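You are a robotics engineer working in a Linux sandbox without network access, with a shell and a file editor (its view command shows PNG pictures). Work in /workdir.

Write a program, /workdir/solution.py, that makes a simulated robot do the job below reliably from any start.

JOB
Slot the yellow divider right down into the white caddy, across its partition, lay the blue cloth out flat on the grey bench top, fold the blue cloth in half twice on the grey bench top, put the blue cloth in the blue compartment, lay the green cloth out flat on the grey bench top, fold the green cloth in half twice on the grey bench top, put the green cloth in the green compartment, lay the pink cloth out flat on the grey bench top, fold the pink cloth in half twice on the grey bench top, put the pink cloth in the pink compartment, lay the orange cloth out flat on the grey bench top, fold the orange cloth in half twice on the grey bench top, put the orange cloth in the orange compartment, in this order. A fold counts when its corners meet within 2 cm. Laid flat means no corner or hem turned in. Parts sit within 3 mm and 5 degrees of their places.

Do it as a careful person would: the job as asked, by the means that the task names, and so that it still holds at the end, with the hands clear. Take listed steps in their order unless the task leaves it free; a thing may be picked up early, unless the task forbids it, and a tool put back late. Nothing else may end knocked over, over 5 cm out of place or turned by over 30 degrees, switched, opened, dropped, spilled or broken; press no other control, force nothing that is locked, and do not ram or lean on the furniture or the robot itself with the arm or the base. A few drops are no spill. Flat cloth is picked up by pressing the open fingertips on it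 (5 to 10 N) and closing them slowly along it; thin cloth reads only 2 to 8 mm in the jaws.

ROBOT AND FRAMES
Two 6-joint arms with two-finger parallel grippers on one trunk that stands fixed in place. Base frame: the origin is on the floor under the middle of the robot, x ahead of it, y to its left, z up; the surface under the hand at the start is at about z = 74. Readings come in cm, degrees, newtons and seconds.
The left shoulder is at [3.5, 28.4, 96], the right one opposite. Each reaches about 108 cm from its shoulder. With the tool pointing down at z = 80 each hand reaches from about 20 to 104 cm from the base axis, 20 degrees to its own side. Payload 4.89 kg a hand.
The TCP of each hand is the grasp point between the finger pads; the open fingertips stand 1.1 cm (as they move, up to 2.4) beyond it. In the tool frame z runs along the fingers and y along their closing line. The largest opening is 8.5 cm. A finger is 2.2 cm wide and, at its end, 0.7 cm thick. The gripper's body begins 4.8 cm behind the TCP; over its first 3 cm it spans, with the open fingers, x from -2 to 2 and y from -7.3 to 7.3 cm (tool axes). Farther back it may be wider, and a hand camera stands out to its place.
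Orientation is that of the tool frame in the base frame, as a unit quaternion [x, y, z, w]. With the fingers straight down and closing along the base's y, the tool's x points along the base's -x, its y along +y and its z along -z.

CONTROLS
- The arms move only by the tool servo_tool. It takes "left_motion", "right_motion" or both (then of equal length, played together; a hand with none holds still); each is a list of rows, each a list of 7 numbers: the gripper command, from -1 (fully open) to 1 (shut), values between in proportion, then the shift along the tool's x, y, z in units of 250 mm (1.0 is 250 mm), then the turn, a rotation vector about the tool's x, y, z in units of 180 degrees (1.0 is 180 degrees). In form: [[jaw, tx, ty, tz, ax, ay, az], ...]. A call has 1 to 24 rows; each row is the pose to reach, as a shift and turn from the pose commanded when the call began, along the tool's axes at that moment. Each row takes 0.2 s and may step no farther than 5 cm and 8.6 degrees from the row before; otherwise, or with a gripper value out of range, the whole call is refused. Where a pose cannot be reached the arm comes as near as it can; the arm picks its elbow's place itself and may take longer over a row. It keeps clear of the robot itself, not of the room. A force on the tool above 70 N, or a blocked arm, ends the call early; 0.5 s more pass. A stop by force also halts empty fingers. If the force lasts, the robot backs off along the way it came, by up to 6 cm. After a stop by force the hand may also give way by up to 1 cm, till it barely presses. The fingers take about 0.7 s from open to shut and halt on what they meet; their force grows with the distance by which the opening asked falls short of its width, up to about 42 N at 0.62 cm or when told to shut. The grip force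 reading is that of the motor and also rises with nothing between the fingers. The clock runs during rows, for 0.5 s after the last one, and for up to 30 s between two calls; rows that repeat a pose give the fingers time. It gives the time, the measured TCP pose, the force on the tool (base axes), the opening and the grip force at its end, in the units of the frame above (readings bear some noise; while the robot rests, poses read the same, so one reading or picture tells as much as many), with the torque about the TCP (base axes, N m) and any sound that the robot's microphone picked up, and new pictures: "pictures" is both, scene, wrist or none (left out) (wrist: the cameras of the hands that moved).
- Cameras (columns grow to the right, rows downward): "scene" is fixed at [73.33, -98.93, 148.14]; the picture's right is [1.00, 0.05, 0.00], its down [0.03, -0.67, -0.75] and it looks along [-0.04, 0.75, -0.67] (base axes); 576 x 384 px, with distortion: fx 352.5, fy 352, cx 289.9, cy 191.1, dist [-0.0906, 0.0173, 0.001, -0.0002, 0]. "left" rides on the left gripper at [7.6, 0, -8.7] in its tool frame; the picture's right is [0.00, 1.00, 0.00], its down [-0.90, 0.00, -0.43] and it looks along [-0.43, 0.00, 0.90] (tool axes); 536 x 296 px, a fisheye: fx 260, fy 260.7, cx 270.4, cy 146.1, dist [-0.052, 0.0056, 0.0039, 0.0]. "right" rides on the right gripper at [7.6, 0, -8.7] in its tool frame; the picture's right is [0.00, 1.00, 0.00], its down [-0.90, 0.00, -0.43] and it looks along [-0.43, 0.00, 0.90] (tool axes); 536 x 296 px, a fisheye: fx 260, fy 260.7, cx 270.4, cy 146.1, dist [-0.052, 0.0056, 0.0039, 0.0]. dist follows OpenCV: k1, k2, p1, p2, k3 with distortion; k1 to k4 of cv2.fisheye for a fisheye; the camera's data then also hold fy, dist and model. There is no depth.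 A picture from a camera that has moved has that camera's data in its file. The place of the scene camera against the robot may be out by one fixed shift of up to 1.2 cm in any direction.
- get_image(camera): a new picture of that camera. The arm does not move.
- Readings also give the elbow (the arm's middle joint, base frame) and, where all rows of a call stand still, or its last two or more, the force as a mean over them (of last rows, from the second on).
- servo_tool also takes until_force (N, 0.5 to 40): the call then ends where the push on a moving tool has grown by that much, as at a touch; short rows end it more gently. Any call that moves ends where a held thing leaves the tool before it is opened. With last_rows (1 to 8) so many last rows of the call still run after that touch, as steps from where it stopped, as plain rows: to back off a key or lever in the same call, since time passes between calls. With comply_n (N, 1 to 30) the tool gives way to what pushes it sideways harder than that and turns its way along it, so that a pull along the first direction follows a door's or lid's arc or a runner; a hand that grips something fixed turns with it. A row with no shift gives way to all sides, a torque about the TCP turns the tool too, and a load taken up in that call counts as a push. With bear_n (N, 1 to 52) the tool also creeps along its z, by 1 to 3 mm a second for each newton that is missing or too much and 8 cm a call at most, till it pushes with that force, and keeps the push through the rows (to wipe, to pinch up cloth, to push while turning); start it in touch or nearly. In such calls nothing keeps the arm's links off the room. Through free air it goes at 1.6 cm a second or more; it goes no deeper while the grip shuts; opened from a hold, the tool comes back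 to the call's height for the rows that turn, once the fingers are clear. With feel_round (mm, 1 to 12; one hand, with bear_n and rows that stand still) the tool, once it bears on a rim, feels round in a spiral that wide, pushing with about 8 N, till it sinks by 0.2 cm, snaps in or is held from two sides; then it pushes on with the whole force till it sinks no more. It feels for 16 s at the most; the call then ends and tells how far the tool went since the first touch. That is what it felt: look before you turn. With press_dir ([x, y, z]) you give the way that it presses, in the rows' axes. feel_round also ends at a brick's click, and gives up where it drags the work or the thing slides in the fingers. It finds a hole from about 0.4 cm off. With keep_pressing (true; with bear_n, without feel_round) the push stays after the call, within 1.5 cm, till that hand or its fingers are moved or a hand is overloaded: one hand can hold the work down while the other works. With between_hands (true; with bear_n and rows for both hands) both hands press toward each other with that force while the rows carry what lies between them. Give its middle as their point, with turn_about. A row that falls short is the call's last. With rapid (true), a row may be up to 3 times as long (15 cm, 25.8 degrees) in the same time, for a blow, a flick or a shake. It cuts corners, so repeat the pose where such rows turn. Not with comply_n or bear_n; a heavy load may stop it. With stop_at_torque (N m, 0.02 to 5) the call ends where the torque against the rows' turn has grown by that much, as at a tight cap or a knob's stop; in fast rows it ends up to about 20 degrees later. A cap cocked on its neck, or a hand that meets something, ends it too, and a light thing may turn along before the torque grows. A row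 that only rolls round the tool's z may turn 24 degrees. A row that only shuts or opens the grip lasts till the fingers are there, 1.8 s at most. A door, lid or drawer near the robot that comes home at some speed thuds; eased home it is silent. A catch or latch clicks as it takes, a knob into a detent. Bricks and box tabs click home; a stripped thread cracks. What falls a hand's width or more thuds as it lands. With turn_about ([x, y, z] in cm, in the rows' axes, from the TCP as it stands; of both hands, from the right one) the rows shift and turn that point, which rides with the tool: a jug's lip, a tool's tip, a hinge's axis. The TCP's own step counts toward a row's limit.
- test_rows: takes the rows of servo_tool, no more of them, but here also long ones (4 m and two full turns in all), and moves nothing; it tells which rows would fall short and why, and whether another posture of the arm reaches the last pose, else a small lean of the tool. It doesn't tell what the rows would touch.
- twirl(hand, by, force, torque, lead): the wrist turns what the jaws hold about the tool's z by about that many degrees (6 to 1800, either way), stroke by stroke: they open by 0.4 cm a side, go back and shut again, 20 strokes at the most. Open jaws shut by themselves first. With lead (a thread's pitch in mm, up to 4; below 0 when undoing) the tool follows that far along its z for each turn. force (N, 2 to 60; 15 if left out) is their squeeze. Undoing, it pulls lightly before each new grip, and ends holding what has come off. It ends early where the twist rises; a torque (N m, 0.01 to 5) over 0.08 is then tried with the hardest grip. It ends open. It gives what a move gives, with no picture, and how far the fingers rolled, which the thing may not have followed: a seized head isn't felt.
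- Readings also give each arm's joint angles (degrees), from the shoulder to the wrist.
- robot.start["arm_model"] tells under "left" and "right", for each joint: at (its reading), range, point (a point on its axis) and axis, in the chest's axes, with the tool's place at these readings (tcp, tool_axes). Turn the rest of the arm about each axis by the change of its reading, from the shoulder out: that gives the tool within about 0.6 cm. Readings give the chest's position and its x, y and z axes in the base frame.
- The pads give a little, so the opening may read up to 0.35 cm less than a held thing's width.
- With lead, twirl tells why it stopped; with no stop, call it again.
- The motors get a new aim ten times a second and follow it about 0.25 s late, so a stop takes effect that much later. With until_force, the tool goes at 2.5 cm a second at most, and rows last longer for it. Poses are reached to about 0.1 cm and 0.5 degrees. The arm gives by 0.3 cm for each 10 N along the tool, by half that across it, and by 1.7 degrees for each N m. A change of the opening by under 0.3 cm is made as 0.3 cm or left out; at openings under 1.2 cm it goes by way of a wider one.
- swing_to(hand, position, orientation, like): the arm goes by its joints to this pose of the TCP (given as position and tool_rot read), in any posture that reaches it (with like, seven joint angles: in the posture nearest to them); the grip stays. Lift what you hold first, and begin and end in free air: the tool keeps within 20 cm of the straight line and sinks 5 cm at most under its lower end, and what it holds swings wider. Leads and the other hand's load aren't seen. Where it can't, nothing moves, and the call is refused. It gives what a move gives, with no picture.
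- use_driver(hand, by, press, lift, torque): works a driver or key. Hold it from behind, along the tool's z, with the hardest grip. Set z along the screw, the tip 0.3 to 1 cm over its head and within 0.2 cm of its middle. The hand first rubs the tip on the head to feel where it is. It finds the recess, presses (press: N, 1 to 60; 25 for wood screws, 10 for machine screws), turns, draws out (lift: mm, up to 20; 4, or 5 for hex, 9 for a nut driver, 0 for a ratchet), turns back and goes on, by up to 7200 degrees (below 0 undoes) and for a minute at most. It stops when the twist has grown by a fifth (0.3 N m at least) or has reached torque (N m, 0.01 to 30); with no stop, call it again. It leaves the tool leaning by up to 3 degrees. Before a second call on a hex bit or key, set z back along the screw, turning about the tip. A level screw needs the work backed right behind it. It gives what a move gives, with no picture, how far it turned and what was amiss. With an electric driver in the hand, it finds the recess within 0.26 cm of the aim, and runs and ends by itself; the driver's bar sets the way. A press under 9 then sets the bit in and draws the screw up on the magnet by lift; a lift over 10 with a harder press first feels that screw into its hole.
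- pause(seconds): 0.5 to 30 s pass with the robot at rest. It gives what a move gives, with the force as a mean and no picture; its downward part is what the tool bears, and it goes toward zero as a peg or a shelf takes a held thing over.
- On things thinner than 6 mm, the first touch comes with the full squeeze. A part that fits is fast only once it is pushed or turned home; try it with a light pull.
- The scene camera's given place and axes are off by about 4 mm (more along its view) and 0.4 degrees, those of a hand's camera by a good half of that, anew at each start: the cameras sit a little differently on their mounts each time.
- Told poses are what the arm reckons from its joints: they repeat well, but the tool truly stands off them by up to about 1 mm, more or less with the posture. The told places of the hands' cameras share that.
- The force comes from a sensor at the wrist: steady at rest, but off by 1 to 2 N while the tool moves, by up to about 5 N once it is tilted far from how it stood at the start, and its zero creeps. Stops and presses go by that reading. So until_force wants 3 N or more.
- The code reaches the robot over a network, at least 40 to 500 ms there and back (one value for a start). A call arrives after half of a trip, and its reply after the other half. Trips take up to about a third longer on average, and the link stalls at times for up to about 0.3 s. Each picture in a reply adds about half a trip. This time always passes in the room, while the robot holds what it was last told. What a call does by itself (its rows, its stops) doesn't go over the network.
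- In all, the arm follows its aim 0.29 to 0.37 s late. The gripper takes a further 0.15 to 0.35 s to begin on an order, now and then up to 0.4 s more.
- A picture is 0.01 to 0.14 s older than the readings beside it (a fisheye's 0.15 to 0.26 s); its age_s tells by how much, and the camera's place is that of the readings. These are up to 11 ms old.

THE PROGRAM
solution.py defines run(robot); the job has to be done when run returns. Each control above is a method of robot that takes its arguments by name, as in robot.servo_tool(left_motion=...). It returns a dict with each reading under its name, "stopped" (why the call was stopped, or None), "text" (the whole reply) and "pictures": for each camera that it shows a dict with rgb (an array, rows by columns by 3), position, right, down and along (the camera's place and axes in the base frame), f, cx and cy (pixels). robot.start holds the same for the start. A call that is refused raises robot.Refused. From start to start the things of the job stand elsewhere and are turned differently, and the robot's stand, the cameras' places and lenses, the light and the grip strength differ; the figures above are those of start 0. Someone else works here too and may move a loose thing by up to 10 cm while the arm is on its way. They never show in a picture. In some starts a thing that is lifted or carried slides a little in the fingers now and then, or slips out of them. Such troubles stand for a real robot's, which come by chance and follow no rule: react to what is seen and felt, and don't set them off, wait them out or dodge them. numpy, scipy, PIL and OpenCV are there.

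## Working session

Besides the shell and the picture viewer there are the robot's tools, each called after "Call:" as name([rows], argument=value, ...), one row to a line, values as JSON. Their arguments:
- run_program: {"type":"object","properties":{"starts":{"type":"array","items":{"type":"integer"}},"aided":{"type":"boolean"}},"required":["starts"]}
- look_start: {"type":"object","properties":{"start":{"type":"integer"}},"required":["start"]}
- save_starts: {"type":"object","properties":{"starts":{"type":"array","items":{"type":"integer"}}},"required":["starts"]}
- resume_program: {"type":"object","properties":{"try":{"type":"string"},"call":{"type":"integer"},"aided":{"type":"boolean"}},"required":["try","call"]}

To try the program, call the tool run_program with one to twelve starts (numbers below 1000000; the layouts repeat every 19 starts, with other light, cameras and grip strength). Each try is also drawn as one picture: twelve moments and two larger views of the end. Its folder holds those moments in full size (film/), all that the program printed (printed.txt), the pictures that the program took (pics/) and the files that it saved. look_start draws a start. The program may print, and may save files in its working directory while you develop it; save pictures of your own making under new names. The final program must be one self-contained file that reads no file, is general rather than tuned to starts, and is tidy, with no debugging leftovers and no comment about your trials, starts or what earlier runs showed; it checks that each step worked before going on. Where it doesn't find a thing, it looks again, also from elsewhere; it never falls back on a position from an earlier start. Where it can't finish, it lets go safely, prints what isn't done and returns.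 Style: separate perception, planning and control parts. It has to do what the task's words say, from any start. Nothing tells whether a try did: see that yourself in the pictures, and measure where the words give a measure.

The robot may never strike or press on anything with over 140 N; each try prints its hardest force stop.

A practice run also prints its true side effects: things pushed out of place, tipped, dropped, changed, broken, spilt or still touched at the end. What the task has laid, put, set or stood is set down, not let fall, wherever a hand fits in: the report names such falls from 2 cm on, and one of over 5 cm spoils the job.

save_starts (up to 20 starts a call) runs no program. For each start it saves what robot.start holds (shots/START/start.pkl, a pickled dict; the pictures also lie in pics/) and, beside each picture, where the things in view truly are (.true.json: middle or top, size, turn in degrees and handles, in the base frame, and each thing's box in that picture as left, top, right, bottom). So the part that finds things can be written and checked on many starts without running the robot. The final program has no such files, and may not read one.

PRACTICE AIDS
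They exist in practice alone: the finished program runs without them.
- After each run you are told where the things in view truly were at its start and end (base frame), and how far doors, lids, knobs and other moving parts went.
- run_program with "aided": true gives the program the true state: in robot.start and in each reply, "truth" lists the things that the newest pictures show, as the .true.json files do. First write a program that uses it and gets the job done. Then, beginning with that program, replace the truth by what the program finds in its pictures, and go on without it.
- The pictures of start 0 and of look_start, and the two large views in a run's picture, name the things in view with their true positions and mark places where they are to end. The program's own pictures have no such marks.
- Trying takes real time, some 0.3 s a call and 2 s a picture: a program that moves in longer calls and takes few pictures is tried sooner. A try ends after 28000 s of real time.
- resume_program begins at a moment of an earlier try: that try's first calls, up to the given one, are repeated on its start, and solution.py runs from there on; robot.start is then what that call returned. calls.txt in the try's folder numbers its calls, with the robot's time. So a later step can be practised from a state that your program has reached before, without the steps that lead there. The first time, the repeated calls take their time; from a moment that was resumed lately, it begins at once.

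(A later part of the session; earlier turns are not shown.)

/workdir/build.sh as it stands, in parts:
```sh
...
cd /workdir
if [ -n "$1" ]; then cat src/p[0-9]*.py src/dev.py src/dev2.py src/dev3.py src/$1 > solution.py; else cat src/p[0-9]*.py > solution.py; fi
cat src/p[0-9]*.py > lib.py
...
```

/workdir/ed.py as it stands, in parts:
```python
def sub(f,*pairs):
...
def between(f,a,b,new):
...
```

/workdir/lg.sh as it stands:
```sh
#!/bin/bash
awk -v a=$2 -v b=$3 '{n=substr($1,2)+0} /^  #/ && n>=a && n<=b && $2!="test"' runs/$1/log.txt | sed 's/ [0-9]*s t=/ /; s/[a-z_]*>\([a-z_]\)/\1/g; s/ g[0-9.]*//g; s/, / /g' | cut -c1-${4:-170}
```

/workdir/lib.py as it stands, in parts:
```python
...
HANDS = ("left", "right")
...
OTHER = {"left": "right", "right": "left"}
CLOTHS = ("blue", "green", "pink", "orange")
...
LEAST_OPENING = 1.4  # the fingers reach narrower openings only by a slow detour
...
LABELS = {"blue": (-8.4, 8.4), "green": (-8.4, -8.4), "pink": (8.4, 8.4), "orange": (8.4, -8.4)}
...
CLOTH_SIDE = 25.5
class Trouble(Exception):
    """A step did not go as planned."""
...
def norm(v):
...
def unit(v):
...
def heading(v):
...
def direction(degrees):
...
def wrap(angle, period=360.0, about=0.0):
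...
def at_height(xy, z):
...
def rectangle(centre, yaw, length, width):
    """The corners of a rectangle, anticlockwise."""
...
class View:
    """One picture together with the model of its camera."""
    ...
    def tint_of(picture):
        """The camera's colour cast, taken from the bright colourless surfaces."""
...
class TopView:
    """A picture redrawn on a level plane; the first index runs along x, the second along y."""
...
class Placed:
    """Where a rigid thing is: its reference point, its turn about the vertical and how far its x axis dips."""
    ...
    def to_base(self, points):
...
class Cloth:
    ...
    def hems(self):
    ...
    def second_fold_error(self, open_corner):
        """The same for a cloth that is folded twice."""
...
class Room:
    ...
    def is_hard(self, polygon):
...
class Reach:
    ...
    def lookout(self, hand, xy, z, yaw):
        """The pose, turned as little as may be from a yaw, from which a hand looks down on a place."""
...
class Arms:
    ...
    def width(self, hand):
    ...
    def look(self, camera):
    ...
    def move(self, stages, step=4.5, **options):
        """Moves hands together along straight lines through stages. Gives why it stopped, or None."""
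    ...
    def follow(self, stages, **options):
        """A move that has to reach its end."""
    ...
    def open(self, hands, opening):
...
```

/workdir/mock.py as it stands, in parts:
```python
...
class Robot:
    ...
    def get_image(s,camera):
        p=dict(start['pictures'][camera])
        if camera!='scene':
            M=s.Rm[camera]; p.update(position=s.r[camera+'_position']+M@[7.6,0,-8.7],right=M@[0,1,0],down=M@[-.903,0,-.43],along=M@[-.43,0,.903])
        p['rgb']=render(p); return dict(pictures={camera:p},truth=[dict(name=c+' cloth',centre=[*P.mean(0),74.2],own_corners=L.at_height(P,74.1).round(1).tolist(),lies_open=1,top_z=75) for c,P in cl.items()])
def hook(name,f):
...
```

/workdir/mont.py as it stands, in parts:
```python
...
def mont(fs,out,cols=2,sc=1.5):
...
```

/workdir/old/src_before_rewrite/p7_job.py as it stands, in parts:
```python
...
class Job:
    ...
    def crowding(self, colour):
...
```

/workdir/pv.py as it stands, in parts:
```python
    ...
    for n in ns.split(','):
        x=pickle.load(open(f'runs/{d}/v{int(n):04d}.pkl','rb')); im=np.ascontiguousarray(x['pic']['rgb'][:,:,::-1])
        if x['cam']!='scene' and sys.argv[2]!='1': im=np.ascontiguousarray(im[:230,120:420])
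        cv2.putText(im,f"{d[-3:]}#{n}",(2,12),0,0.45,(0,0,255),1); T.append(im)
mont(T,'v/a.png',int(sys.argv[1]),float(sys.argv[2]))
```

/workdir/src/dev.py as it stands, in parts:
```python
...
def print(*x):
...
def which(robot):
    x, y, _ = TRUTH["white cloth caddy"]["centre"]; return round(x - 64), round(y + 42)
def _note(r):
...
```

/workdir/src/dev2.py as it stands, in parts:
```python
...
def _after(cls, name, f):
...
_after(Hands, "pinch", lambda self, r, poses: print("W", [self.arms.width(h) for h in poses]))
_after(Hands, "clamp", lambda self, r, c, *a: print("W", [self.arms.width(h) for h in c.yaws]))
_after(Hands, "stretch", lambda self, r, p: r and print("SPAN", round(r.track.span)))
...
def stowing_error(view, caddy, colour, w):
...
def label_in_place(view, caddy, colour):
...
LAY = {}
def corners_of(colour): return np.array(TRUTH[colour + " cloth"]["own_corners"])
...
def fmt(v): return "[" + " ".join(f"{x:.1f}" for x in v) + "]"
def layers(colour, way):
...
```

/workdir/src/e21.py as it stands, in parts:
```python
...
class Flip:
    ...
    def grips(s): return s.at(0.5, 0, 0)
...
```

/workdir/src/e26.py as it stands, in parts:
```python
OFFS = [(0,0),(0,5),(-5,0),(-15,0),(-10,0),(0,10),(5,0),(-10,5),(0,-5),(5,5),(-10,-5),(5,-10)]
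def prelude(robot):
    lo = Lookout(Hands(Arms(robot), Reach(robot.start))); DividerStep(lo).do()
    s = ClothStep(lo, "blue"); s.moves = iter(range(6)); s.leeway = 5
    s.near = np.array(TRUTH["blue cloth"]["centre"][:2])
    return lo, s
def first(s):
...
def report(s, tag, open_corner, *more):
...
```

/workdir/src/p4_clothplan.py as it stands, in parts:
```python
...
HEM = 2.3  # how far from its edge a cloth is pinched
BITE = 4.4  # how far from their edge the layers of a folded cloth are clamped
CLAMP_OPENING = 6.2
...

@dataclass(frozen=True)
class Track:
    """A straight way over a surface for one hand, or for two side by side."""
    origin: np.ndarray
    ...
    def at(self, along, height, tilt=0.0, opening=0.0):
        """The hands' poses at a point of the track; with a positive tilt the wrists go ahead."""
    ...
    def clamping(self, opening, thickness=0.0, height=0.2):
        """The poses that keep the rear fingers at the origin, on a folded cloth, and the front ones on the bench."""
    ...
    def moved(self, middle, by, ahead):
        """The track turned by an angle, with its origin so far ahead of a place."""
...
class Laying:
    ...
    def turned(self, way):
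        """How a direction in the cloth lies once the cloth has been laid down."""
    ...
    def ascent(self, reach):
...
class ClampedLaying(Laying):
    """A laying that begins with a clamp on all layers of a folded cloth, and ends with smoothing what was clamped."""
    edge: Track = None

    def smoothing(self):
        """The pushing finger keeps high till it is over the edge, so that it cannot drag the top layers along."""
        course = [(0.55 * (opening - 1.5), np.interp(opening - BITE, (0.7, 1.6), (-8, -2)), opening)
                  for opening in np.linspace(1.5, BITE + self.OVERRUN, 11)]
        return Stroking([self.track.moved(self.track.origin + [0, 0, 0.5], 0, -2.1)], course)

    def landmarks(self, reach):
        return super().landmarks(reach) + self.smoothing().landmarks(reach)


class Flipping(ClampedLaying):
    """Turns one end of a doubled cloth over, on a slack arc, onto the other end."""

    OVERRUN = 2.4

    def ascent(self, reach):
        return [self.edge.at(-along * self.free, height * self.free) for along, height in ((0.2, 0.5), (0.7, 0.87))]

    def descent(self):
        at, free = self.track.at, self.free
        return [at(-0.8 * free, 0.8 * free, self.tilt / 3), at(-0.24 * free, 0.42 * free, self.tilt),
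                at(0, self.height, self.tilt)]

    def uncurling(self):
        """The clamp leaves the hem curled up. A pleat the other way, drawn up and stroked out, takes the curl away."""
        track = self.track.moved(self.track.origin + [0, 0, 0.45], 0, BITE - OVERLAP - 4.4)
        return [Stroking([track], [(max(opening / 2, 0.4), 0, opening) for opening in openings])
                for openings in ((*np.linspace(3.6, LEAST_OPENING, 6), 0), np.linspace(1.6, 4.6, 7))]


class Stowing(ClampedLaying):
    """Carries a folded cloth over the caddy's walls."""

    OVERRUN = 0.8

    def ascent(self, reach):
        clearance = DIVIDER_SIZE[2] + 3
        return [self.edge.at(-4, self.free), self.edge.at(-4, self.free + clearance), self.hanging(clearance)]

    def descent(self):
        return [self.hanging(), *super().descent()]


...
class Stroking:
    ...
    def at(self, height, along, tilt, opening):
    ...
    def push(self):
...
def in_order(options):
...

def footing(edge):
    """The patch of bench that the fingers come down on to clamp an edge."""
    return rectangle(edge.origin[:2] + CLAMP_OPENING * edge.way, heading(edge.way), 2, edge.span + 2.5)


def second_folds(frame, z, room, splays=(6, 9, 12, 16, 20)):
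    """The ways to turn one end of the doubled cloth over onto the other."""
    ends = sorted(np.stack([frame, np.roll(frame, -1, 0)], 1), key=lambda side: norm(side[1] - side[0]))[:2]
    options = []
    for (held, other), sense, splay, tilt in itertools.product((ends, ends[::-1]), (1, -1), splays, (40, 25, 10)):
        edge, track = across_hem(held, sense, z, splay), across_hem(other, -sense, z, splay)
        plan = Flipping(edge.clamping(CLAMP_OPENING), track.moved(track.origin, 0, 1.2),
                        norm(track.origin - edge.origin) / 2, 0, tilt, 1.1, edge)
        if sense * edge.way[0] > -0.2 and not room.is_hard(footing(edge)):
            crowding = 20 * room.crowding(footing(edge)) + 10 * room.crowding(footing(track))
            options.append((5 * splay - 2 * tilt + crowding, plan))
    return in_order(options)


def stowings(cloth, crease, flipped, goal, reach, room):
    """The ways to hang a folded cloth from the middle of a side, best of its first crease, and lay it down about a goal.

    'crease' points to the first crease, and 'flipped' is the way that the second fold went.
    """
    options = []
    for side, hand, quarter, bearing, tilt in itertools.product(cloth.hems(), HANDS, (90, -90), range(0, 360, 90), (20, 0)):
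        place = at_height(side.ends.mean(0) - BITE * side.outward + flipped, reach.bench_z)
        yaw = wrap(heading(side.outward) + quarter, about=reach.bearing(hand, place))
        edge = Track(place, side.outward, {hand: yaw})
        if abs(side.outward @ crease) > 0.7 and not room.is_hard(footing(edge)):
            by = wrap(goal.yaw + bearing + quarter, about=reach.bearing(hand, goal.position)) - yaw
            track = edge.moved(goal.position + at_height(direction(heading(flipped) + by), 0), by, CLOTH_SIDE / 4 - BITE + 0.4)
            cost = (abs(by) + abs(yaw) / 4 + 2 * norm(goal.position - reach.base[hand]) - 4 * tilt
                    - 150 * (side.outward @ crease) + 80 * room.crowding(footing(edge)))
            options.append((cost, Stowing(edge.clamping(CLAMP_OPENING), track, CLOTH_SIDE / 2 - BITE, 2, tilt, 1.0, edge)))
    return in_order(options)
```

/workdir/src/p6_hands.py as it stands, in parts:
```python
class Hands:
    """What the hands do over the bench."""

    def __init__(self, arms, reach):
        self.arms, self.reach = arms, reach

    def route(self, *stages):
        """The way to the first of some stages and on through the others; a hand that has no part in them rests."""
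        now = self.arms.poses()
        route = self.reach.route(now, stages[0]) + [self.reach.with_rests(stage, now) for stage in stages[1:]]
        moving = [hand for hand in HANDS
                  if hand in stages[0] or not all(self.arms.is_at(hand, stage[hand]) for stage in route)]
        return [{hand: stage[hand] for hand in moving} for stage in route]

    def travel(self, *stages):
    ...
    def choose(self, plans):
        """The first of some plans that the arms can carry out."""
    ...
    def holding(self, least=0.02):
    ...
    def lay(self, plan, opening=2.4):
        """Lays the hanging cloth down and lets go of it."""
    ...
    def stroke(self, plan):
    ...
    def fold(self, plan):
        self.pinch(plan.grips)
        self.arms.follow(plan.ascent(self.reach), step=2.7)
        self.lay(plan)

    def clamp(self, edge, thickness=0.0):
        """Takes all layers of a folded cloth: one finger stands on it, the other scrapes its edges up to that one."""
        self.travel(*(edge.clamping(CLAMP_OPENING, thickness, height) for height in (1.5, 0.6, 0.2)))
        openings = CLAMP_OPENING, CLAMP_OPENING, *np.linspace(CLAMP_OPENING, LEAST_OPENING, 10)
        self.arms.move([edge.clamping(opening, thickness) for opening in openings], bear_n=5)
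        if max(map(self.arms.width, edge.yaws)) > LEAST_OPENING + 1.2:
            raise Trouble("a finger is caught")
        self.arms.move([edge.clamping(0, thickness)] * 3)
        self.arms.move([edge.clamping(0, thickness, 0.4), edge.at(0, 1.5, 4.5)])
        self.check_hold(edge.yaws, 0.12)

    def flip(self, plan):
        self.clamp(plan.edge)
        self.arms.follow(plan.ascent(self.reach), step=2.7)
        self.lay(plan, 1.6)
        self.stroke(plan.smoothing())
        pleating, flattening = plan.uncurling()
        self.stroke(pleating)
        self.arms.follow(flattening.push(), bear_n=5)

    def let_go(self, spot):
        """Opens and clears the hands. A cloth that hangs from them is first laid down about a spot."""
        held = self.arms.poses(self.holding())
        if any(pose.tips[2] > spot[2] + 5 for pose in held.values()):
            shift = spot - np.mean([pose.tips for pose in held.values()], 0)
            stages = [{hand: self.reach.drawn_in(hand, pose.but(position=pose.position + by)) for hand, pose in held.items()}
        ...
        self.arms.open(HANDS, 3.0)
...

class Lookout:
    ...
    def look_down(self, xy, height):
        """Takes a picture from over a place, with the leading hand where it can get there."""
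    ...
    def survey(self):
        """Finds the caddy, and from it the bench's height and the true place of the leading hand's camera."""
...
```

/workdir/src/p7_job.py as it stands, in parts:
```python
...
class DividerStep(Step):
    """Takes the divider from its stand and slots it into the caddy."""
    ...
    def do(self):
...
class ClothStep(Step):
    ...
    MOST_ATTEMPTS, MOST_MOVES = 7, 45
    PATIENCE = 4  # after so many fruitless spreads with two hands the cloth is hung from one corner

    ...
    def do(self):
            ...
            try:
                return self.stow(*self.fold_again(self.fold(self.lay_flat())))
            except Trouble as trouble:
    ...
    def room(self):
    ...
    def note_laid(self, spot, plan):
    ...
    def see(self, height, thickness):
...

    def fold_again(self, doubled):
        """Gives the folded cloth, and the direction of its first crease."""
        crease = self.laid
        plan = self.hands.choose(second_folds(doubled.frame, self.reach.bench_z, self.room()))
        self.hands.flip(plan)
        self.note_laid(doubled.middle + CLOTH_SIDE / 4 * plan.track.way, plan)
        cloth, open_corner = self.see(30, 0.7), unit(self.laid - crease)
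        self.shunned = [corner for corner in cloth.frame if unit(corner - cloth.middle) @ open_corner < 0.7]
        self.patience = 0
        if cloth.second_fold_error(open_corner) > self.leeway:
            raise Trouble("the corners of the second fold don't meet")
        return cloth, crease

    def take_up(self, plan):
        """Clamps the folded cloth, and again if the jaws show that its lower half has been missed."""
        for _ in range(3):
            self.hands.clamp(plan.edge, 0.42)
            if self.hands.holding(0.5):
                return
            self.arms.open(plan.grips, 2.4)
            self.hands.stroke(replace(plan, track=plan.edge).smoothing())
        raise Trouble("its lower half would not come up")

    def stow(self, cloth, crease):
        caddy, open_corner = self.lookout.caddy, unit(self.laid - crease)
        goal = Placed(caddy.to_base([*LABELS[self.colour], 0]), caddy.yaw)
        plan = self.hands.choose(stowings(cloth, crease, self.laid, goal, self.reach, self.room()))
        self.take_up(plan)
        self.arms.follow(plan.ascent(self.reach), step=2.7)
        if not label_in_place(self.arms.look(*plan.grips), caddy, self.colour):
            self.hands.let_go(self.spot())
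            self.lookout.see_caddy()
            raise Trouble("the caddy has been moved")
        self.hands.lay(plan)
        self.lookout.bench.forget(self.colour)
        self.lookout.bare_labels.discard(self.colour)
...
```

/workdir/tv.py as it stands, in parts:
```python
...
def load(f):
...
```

```bash
cd /workdir && ./lg.sh 038_start212 81 102 120 | cut -d'|' -f1,2,3 | head -16; grep -h "^W \[[0-9.]*\]" runs/038_*/log.txt | tr '\n' ' '; cat > t19.py <<'E'
from rp import *
T=[]
for a in sys.argv[2:]:
    d,ns=a.split(':')
    for n in ns.split(','):
        x=pickle.load(open(f'runs/{d}/v{int(n):04d}.pkl','rb')); v=View(x['pic'],View.tint_of(x['pic']))
        col=[c for c in CLOTHS if c+' cloth' in x['truth']]; p=v.position+v.data['along']*np.array(1.0)*(v.position[2]-74)/-v.data['along'][2]
        t=min((x['truth'][c+' cloth'] for c in col),key=lambda t:norm(np.array(t['centre'])-p)); q=np.array(t['own_corners'])
        h=max(11,norm(q[:,:2]-t['centre'][:2]).max()+2); top=TopView(v,74.6,t['centre'],h,h/150)
        im=np.ascontiguousarray(np.uint8(np.clip(top.rgb/np.percentile(top.rgb,90)*255,0,255))[:,:,::-1])
        for c in q: cv2.circle(im,tuple(np.int32((c[:2]-top.origin)/top.cell)[::-1].tolist()),2,(0,0,255),-1)
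        im=np.ascontiguousarray(im[::-1,::-1]); cv2.putText(im,f"{d[-3:]}#{n}",(2,12),0,0.45,(0,0,255),1); T.append(im)
mont(T,'v/a.png',int(sys.argv[1]),1)
E
python3 t19.py 5 038_start212:61,80 038_start226:119,138 038_start213:96 038_start211:85 038_start215:81,96 038_start220:119 038_start209:108
```

```text
  #82 227.1 tfollow | r [55.89 2.86 76.14] F[-0.7 0.1 1.5] w6.2
  #83 230.5 tclamp | r [54.73 1.18 76.6] F[0.5 1.8 5.4] w1.32
  #84 232.1 tclamp | r [54.46 0.76 76.65] F[-0.23 1.18 4.37] w0.73
  #85 234.0 tclamp | r [54.06 0.21 77.78] F[-0.6 -0.1 0.0] w0.4
  #86 235.8 topen | r [54.06 0.21 77.78] F[-0.57 0.02 -0.13] w2.4
  #87 238.3 stfollow | r [52.72 -1.84 77.11] F[-1.0 -0.4 0.8] w1.52
  #88 241.9 tsfollow | r [53.87 -0.12 76.74] F[-1.2 -1.7 3.7] w5.19
  #89 244.4 tfollow | r [55.84 2.9 76.12] F[-0.5 -0.3 0.6] w6.2
  #90 247.8 tclamp | r [54.72 1.09 76.61] F[0.2 0.6 3.7] w1.32
  #91 249.3 tclamp | r [54.49 0.8 76.69] F[0.63 1.18 4.67] w0.59
  #92 251.4 tclamp | r [54.1 0.28 77.73] F[-0.5 0.1 1.1] w0.33
  #93 253.3 topen | r [54.04 0.21 77.73] F[-0.44 0.2 1.27] w2.44
  #94 255.9 stfollow | r [52.75 -1.86 77.1] F[-0.4 -0.5 0.8] w1.52
  #95 259.4 tsfollow | r [53.87 -0.12 76.73] F[-0.7 -1.4 4.2] w5.19
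  #96 262.0 tfollow | r [55.81 2.88 76.12] F[-0.8 0.2 0.7] w6.2
  #97 265.3 tclamp | r [54.76 1.17 76.61] F[1.0 2.5 3.8] w1.36
W [0.43] W [0.67] W [0.65] W [0.4] W [0.33] W [0.33] W [0.43] W [0.88] W [0.76] W [0.65] W [0.64] W [0.48] W [0.69] W [0.67] W [0.52] 
```

View /workdir/v/a.png

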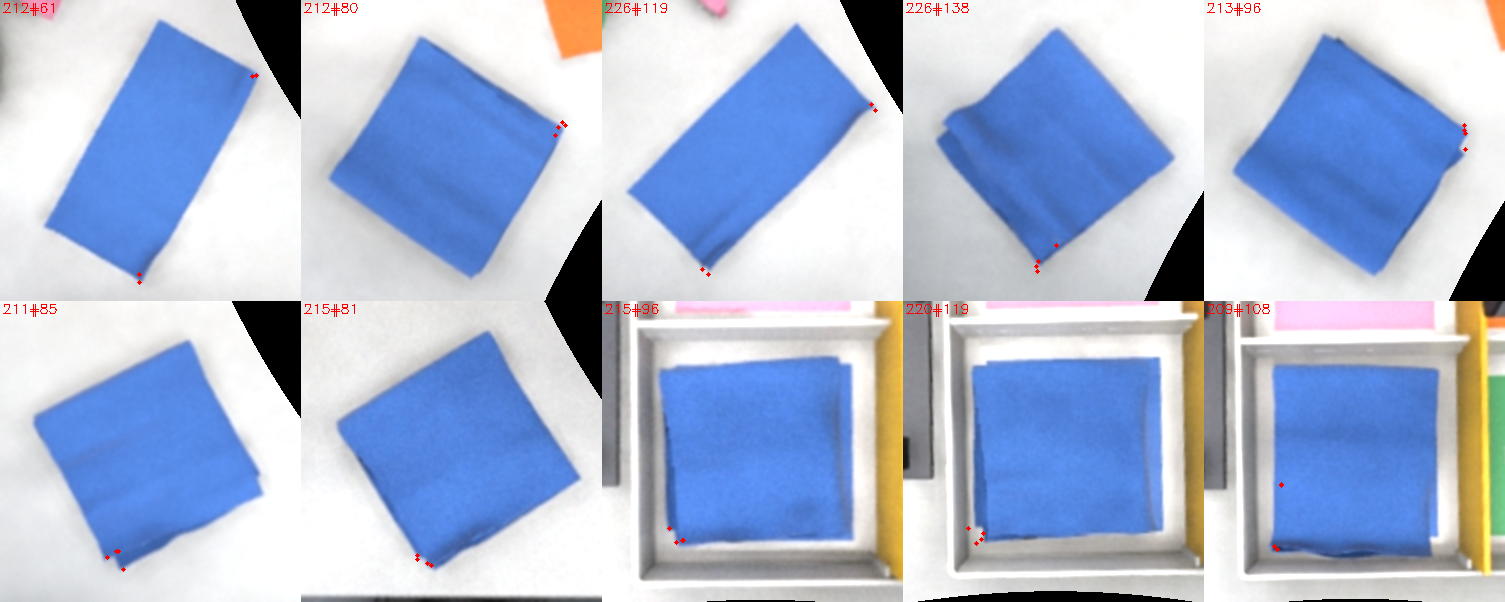

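```bash
cd /workdir && for d in runs/038_*; do echo -n "${d: -3} "; grep "take_up>clamp |" $d/log.txt | sed -E 's/.*\| ([lr]) \[[^ ]* [^ ]* ([0-9.]*)\] F\[[^ ]* [^ ]* ([-0-9.]*)\] w([0-9.]*).*/\2 F\3 w\4/' | tr '\n' ',' ; echo; done; for s in 215 220; do tail -12 runs/038_start$s/log.txt | grep "| r" | cut -d' ' -f3,6- | cut -c1-110; done; grep -n "def touching" -A16 src/p3_plan.py; grep -n "FINGERTIP" src/p0_head.py
```

```text
209 76.58 F2.5 w1.36,76.6 F4.45 w0.43,77.69 F0.3 w0.43,76.59 F3.6 w1.36,76.62 F3.41 w0.75,77.64 F0.7 w0.67,
211 76.6 F5.3 w1.6,76.59 F5.12 w0.65,77.69 F-0.1 w0.65,
212 76.6 F5.4 w1.32,76.65 F4.37 w0.73,77.78 F0.0 w0.4,76.61 F3.7 w1.32,76.69 F4.67 w0.59,77.73 F1.1 w0.33,76.61 F3.8 w1.36,76.66 F3.84 w0.35,77.68 F0.9 w0.33,
213 76.6 F3.8 w1.25,76.58 F3.5 w0.88,77.69 F-0.5 w0.88,
215 76.62 F3.1 w1.44,76.82 F6.53 w0.88,77.53 F0.2 w0.76,
216 76.57 F4.4 w1.24,76.55 F4.24 w0.68,77.81 F0.8 w0.65,
218 76.63 F3.5 w1.44,76.57 F4.71 w0.84,77.69 F-0.5 w0.64,
220 76.59 F3.1 w1.29,76.73 F7.25 w0.64,77.67 F0.5 w0.48,76.6 F3.6 w1.36,76.65 F4.75 w0.71,77.71 F0.4 w0.69,
222 
226 76.57 F2.6 w1.26,76.62 F3.61 w0.78,77.75 F0.2 w0.67,
227 
229 76.61 F4.9 w1.33,76.57 F3.4 w0.81,77.73 F-0.5 w0.52,
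#89 trial>lay>follow | r [54.61, -27.12, 78.01] F[-1.5, -0.7, -0.2] w0.64 g24.9
#90 trial>lay>open | r [54.62, -27.09, 78.03] F[-0.97, 0.38, 0.72] w2.24 g0.0
#91 trial>lay | r [54.64, -29.02, 80.47] F[-1.3, -0.7, -0.8] w2.24 g0.0
#93 trial>stroke>travel>follow | r [54.61, -23.87, 77.62] F[-0.5, 0.5, 0.5] w1.53 g0.0
#94 trial>stroke>follow | r [54.6, -25.94, 77.13] F[-0.1, 1.4, 2.6] w5.19 g0.7
#95 trial>look_down>look_from | r [60.87, -23.89, 93.49] F[-1.85, 1.4, 0.74] w8.48 g0.1
#112 trial>lay>follow | r [54.79, -42.06, 77.92] F[-0.4, 1.6, 4.4] w0.69 g13.7
#113 trial>lay>open | r [54.8, -42.06, 77.92] F[-0.97, 0.91, 4.34] w2.16 g0.1
#114 trial>lay | r [54.75, -44.08, 80.42] F[-0.7, -0.9, 0.4] w2.16 g0.0
#116 trial>stroke>travel>follow | r [54.68, -38.89, 77.62] F[0.9, -0.1, 0.2] w1.68 g0.1
#117 trial>stroke>follow | r [54.77, -40.99, 77.12] F[0.5, 2.1, 4.0] w5.29 g0.7
#118 trial>look_down>look_from | r [60.94, -38.84, 93.55] F[0.34, 0.66, 1.06] w8.51 g0.0
45:def touching(xy, z, yaw, opening=0.0, tilt=(0.0, 0.0)):
46-    """The pose that has the fingertips over a place and their lowest edge at a height.
47-
48-    'tilt' points the way that the wrist leans; its length is the angle.
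49-    """
50-    pose = Pose(at_height(xy, z), yaw, -direction(yaw) @ tilt, opening, -leftward(direction(yaw)) @ tilt)
51-    edge = abs(pose.axes[2, :2]) @ (FINGERTIP_HALF_SIZE + [0, opening / 2])
52-    return pose.but(position=2 * pose.position - pose.tips).raised(edge)
53-
54-
55-def viewpoint(xy, z, yaw=0.0, lean=-14.0):
56-    """The pose that puts the hand's camera over a place, which then shows clear of the fingers."""
57-    pose = Pose(at_height(xy, z), yaw, lean)
58-    return pose.but(position=pose.position - pose.axes @ CAMERA_IN_TOOL)
59-
60-
61-class Reach:
24:FINGERTIP = 2.4  # how far the shut fingertips stand beyond the TCP
```

```bash
cd /workdir && python3 pl2.py 6 0.85 038 229,226,218,216 -3,-2,-1
```

```text
(no output)
```

View /workdir/v/a.png

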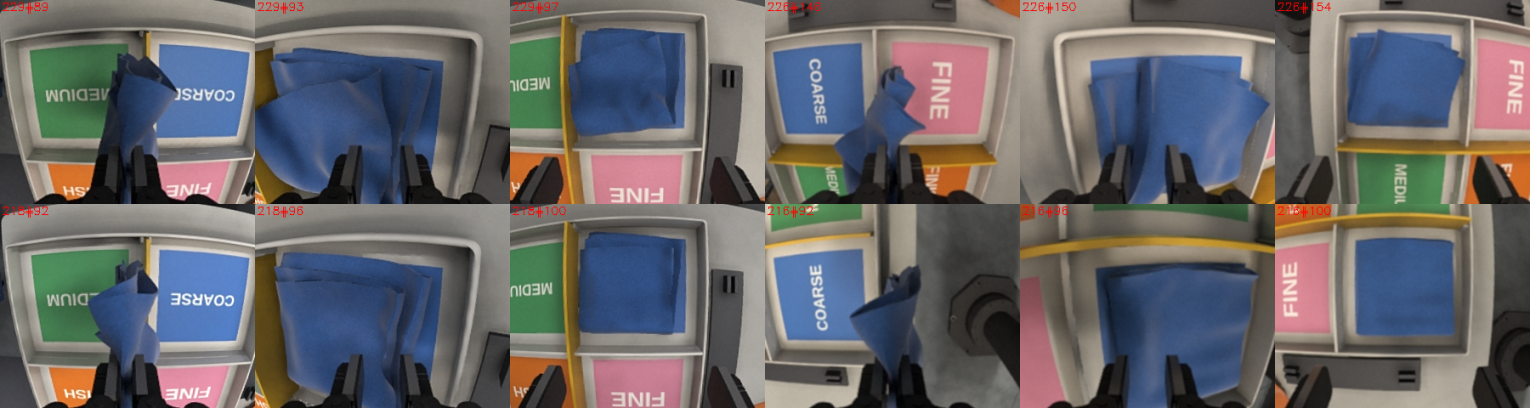

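```bash
cd /workdir && cat > /tmp/e.py <<'E'
from ed import *
f='src/p4_clothplan.py'
between(f,"BITE = 4.4","\n\n@dataclass","""BITE = 4.1  # how far from their end the layers of a doubled cloth are clamped
RUN_UP = 1.8  # how far beside a cloth the finger that scrapes it up comes down
OVERLAP = 0.7  # how far a hem that is turned over is carried past the other one, as it sinks back when let go
""")
sub(f,("""    edge: Track = None
""","""    edge: Track = None
    bite: float = BITE
"""),
("np.interp(opening - BITE, (0.7","np.interp(opening - self.bite, (0.7"),("np.linspace(1.5, BITE + self.OVERRUN, 11)","np.linspace(1.5, self.bite + self.OVERRUN, 11)"),
("    OVERRUN = 2.4\n","    THICKNESS, OVERRUN = 0.0, 2.4\n"),("    OVERRUN = 0.8\n","    THICKNESS, OVERRUN = 0.42, 0.8\n"),
("def footing(edge):","def footing(edge, bite=BITE):"),("CLAMP_OPENING * edge.way","(bite + RUN_UP) * edge.way"),
("Flipping(edge.clamping(CLAMP_OPENING), track.moved(track.origin, 0, 1.2),","Flipping(edge.clamping(BITE + RUN_UP), track.moved(track.origin, 0, OVERLAP),"),("0, tilt, 1.1, edge)","0, tilt, 1.35, edge)"))
between(f,"def stowings(",None,'''def stowings(cloth, crease, flipped, bite, goal, reach, room):
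    """The ways to hang a folded cloth from the middle of a side, best of its first crease, and lay it down about a goal.

    'crease' points to the first crease, and 'flipped' is the way that the second fold went. The cloth is best laid
    the way that the goal faces, or else the opposite way.
    """
    options = []
    for side, hand, quarter, bearing, tilt in itertools.product(cloth.hems(), HANDS, (90, -90), (0, 180), (20, 10, 0)):
        place = at_height(side.ends.mean(0) - bite * side.outward + flipped, reach.bench_z)
        yaw = wrap(heading(side.outward) + quarter, about=reach.bearing(hand, place))
        edge = Track(place, side.outward, {hand: yaw})
        if abs(side.outward @ crease) > 0.7 and not room.is_hard(footing(edge, bite)):
            by = wrap(goal.yaw + bearing + quarter, about=reach.bearing(hand, goal.position)) - yaw
            track = edge.moved(goal.position + at_height(direction(heading(flipped) + by), 0), by, CLOTH_SIDE / 4 - bite + 0.7)
            cost = (abs(by) / 4 + abs(yaw) / 4 + bearing / 3 + 2 * norm(goal.position - reach.base[hand]) - 4 * tilt
                    - 150 * (side.outward @ crease) + 80 * room.crowding(footing(edge, bite)))
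            options.append((cost, Stowing(edge.clamping(bite + RUN_UP), track, CLOTH_SIDE / 2 - bite, 2, tilt, 1.0, edge, bite)))
    return in_order(options)


''')
f='src/p6_hands.py'
between(f,"    def clamp(","        self.arms.move([edge.clamping(opening",'''    def clamp(self, plan):
        """Takes all layers of a folded cloth: one finger stands on it, the other scrapes its edges up to that one."""
        edge, thickness, widest = plan.edge, plan.THICKNESS, plan.bite + RUN_UP
        self.travel(*(edge.clamping(widest, thickness, height) for height in (1.5, 0.6, 0.2)))
        openings = widest, widest, *np.linspace(widest, LEAST_OPENING, round(1.65 * widest))
''')
sub(f,("self.clamp(plan.edge)","self.clamp(plan)"),("self.lay(plan, 1.6)","self.lay(plan, 2.8)"),
("    def let_go(",'''    def take_up(self, plan):
        """Clamps and lifts a cloth that is folded twice. Gives whether the jaws hold all of it; if not, it is let go."""
        self.clamp(plan)
        if self.holding(self.FOUR_LAYERS):
            self.arms.follow([plan.edge.at(-2, 5)] * 2, step=2)
            if self.holding(self.FOUR_LAYERS):
                return True
        self.arms.follow([plan.edge.at(0, 1.2)], step=2)
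        self.arms.open(plan.grips, 2.8)
        self.stroke(replace(plan, track=plan.edge).smoothing())
        return False

    def let_go('''),
('''over the bench."""

''','''over the bench."""

    FOUR_LAYERS = 0.56  # the least that the jaws read on a cloth that is folded twice

'''))
f='src/p7_job.py'
between(f,"    def fold_again(","        self.arms.follow(plan.ascent(self.reach), step=2.7)",'''    def fold_again(self, doubled):
        """Gives the direction of the first crease."""
        crease = self.laid
        plan = self.hands.choose(second_folds(doubled.frame, self.reach.bench_z, self.room()))
        self.hands.flip(plan)
        self.note_laid(doubled.middle + CLOTH_SIDE / 4 * plan.track.way, plan)
        self.patience = 0
        return crease

    def see_folded(self, open_corner):
        cloth = self.see(30, 0.7)
        self.shunned = [corner for corner in cloth.frame if unit(corner - cloth.middle) @ open_corner < 0.7]
        if cloth.second_fold_error(open_corner) > self.leeway:
            raise Trouble("the corners of the second fold don't meet")
        return cloth

    def take_up(self, crease, open_corner):
        """Checks the folded cloth and lifts it. Gives the plan for putting it away."""
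        caddy, label = self.lookout.caddy, LABELS[self.colour]
        goal = Placed(caddy.to_base([*label, 0]), caddy.yaw + heading([-label[0], 0]))  # it faces the partition
        for bite in self.BITES:
            cloth = self.see_folded(open_corner)
            plan = self.hands.choose(stowings(cloth, crease, self.laid, bite, goal, self.reach, self.room()))
            if self.hands.take_up(plan):
                return plan
        raise Trouble("its lower half would not come up")

    def stow(self, crease):
        caddy, open_corner = self.lookout.caddy, unit(self.laid - crease)
        plan = self.take_up(crease, open_corner)
''')
sub(f,("self.stow(*self.fold_again(","self.stow(self.fold_again("),("        self.hands.lay(plan)\n","        self.hands.lay(plan, 2.8)\n        self.hands.stroke(plan.smoothing())\n"),
("    PATIENCE = 4","    BITES = 5.4, 6.0, 4.4, 5.0  # how far from its side the folded cloth is clamped, go by go\n    PATIENCE = 4"))
sub('src/dev2.py',("for h in c.yaws]))","for h in c.grips]))\n_after(Hands, 'take_up', lambda self, r, c: print('UP', c.bite, r))"))
sub('src/dev.py',('''    x, y, _ = TRUTH["white cloth caddy"]["centre"]; return round(x - 64), round(y + 42)''','''    t = robot.start["truth"]; t = t.get("things") if isinstance(t, dict) else t
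    x, y, _ = next(q for q in t if q["name"] == "white cloth caddy")["centre"]; return round(x - 64), round(y + 42)'''))
sub('src/eh.txt',("DividerStep(lo).do()",'lo.survey(); lo.bench.solids["stand"] = rectangle(lo.caddy.position + [0, 21, 0], 0, 34, 5)'))
E
PYTHONPATH=.:$PYTHONPATH python3 /tmp/e.py; cat src/eh.txt - > src/e27.py <<'E'
def trial(robot):
    lo, s = prelude(robot); H, A = s.hands, s.arms
    k = OFFS.index(which(robot)); b = (5.2, 6.0)[k % 2]; s.BITES = b, 11.2 - b, 4.4
    doubled = first(s); z = s.reach.bench_z; crease = s.laid
    f = H.choose(second_folds(doubled.frame, z, s.room())); e = f.track.way; LAY[2] = (corners_of("blue")[:, :2] - doubled.middle) @ e
    open_corner = unit(e - crease); oh = min(HANDS, key=lambda h: f.grips[h].xy @ crease)
    H.clamp(f); A.follow(f.ascent(s.reach), step=2.7); w = f"{A.width(oh):.2f}/{A.width(OTHER[oh]):.2f}"; H.lay(f, 2.8); H.stroke(f.smoothing())
    s.note_laid(doubled.middle + 6.4 * e, f); report(s, "F", open_corner, w)
    p1, p2 = f.uncurling(); H.stroke(p1); A.follow(p2.push(), bear_n=5)
    report(s, "    d", open_corner)
    Ws = []; _after(Hands, "clamp", lambda self, r, c: Ws.append([self.arms.width(h) for h in c.grips][0]))
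    plan = s.take_up(crease, open_corner); (hand,) = plan.grips
    A.follow(plan.ascent(s.reach), step=2.7); label_in_place(A.look(hand), lo.caddy, "blue"); w = A.width(hand)
    top = lambda: round(TRUTH["blue cloth"]["top_z"] - 74, 1); mid = lo.caddy.to_base([*LABELS["blue"], 0])[:2]
    H.lay(plan, 2.8); A.look(hand); before = layers("blue", plan.turned(e))[:10], top()
    H.stroke(plan.smoothing()); view = lo.look_down(mid, 30)
    E = stowing_error(view, lo.caddy, "blue", plan.turned(open_corner))
    print("\nRES    ", b, Ws, w, f"{heading(plan.track.way):.0f}", *before, layers("blue", plan.turned(e)), top(), f"E{E:.1f}", fmt(np.array(TRUTH["blue cloth"]["centre"][:2]) - mid))
E
./build.sh e27.py && for L in 0 3 13 18; do python3 mock.py $L; grep "^RES" /tmp/mock/log.txt | cut -c1-100 | tail -1; done
```

```text
clock 174.7
RES     5.2 [0.6] 0.6 -0 M 18.0 18. 1 M 18.0 18.0 [-12.7 -12.7 -0.0][-0.0 12.7 12.7] z[0.1 0.1 0.1 0
clock 167.1
RES     6.0 [0.6] 0.6 -0 M 18.0 18. 1 M 18.0 18.0 [-12.7 -12.7 0.0][-0.0 -12.7 -12.7] z[0.1 0.1 0.1 
clock 192.8
RES     6.0 [0.6] 0.6 -0 M 18.0 18. 1 M 18.0 18.0 [-12.7 -12.7 0.0][-0.0 -12.7 -12.7] z[0.1 0.1 0.1 
clock 182.5
RES     6.0 [0.6] 0.6 -0 M 18.0 18. 1 M 18.0 18.0 [-12.7 -12.7 -0.0][0.0 -12.7 -12.7] z[0.1 0.1 0.1 
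```

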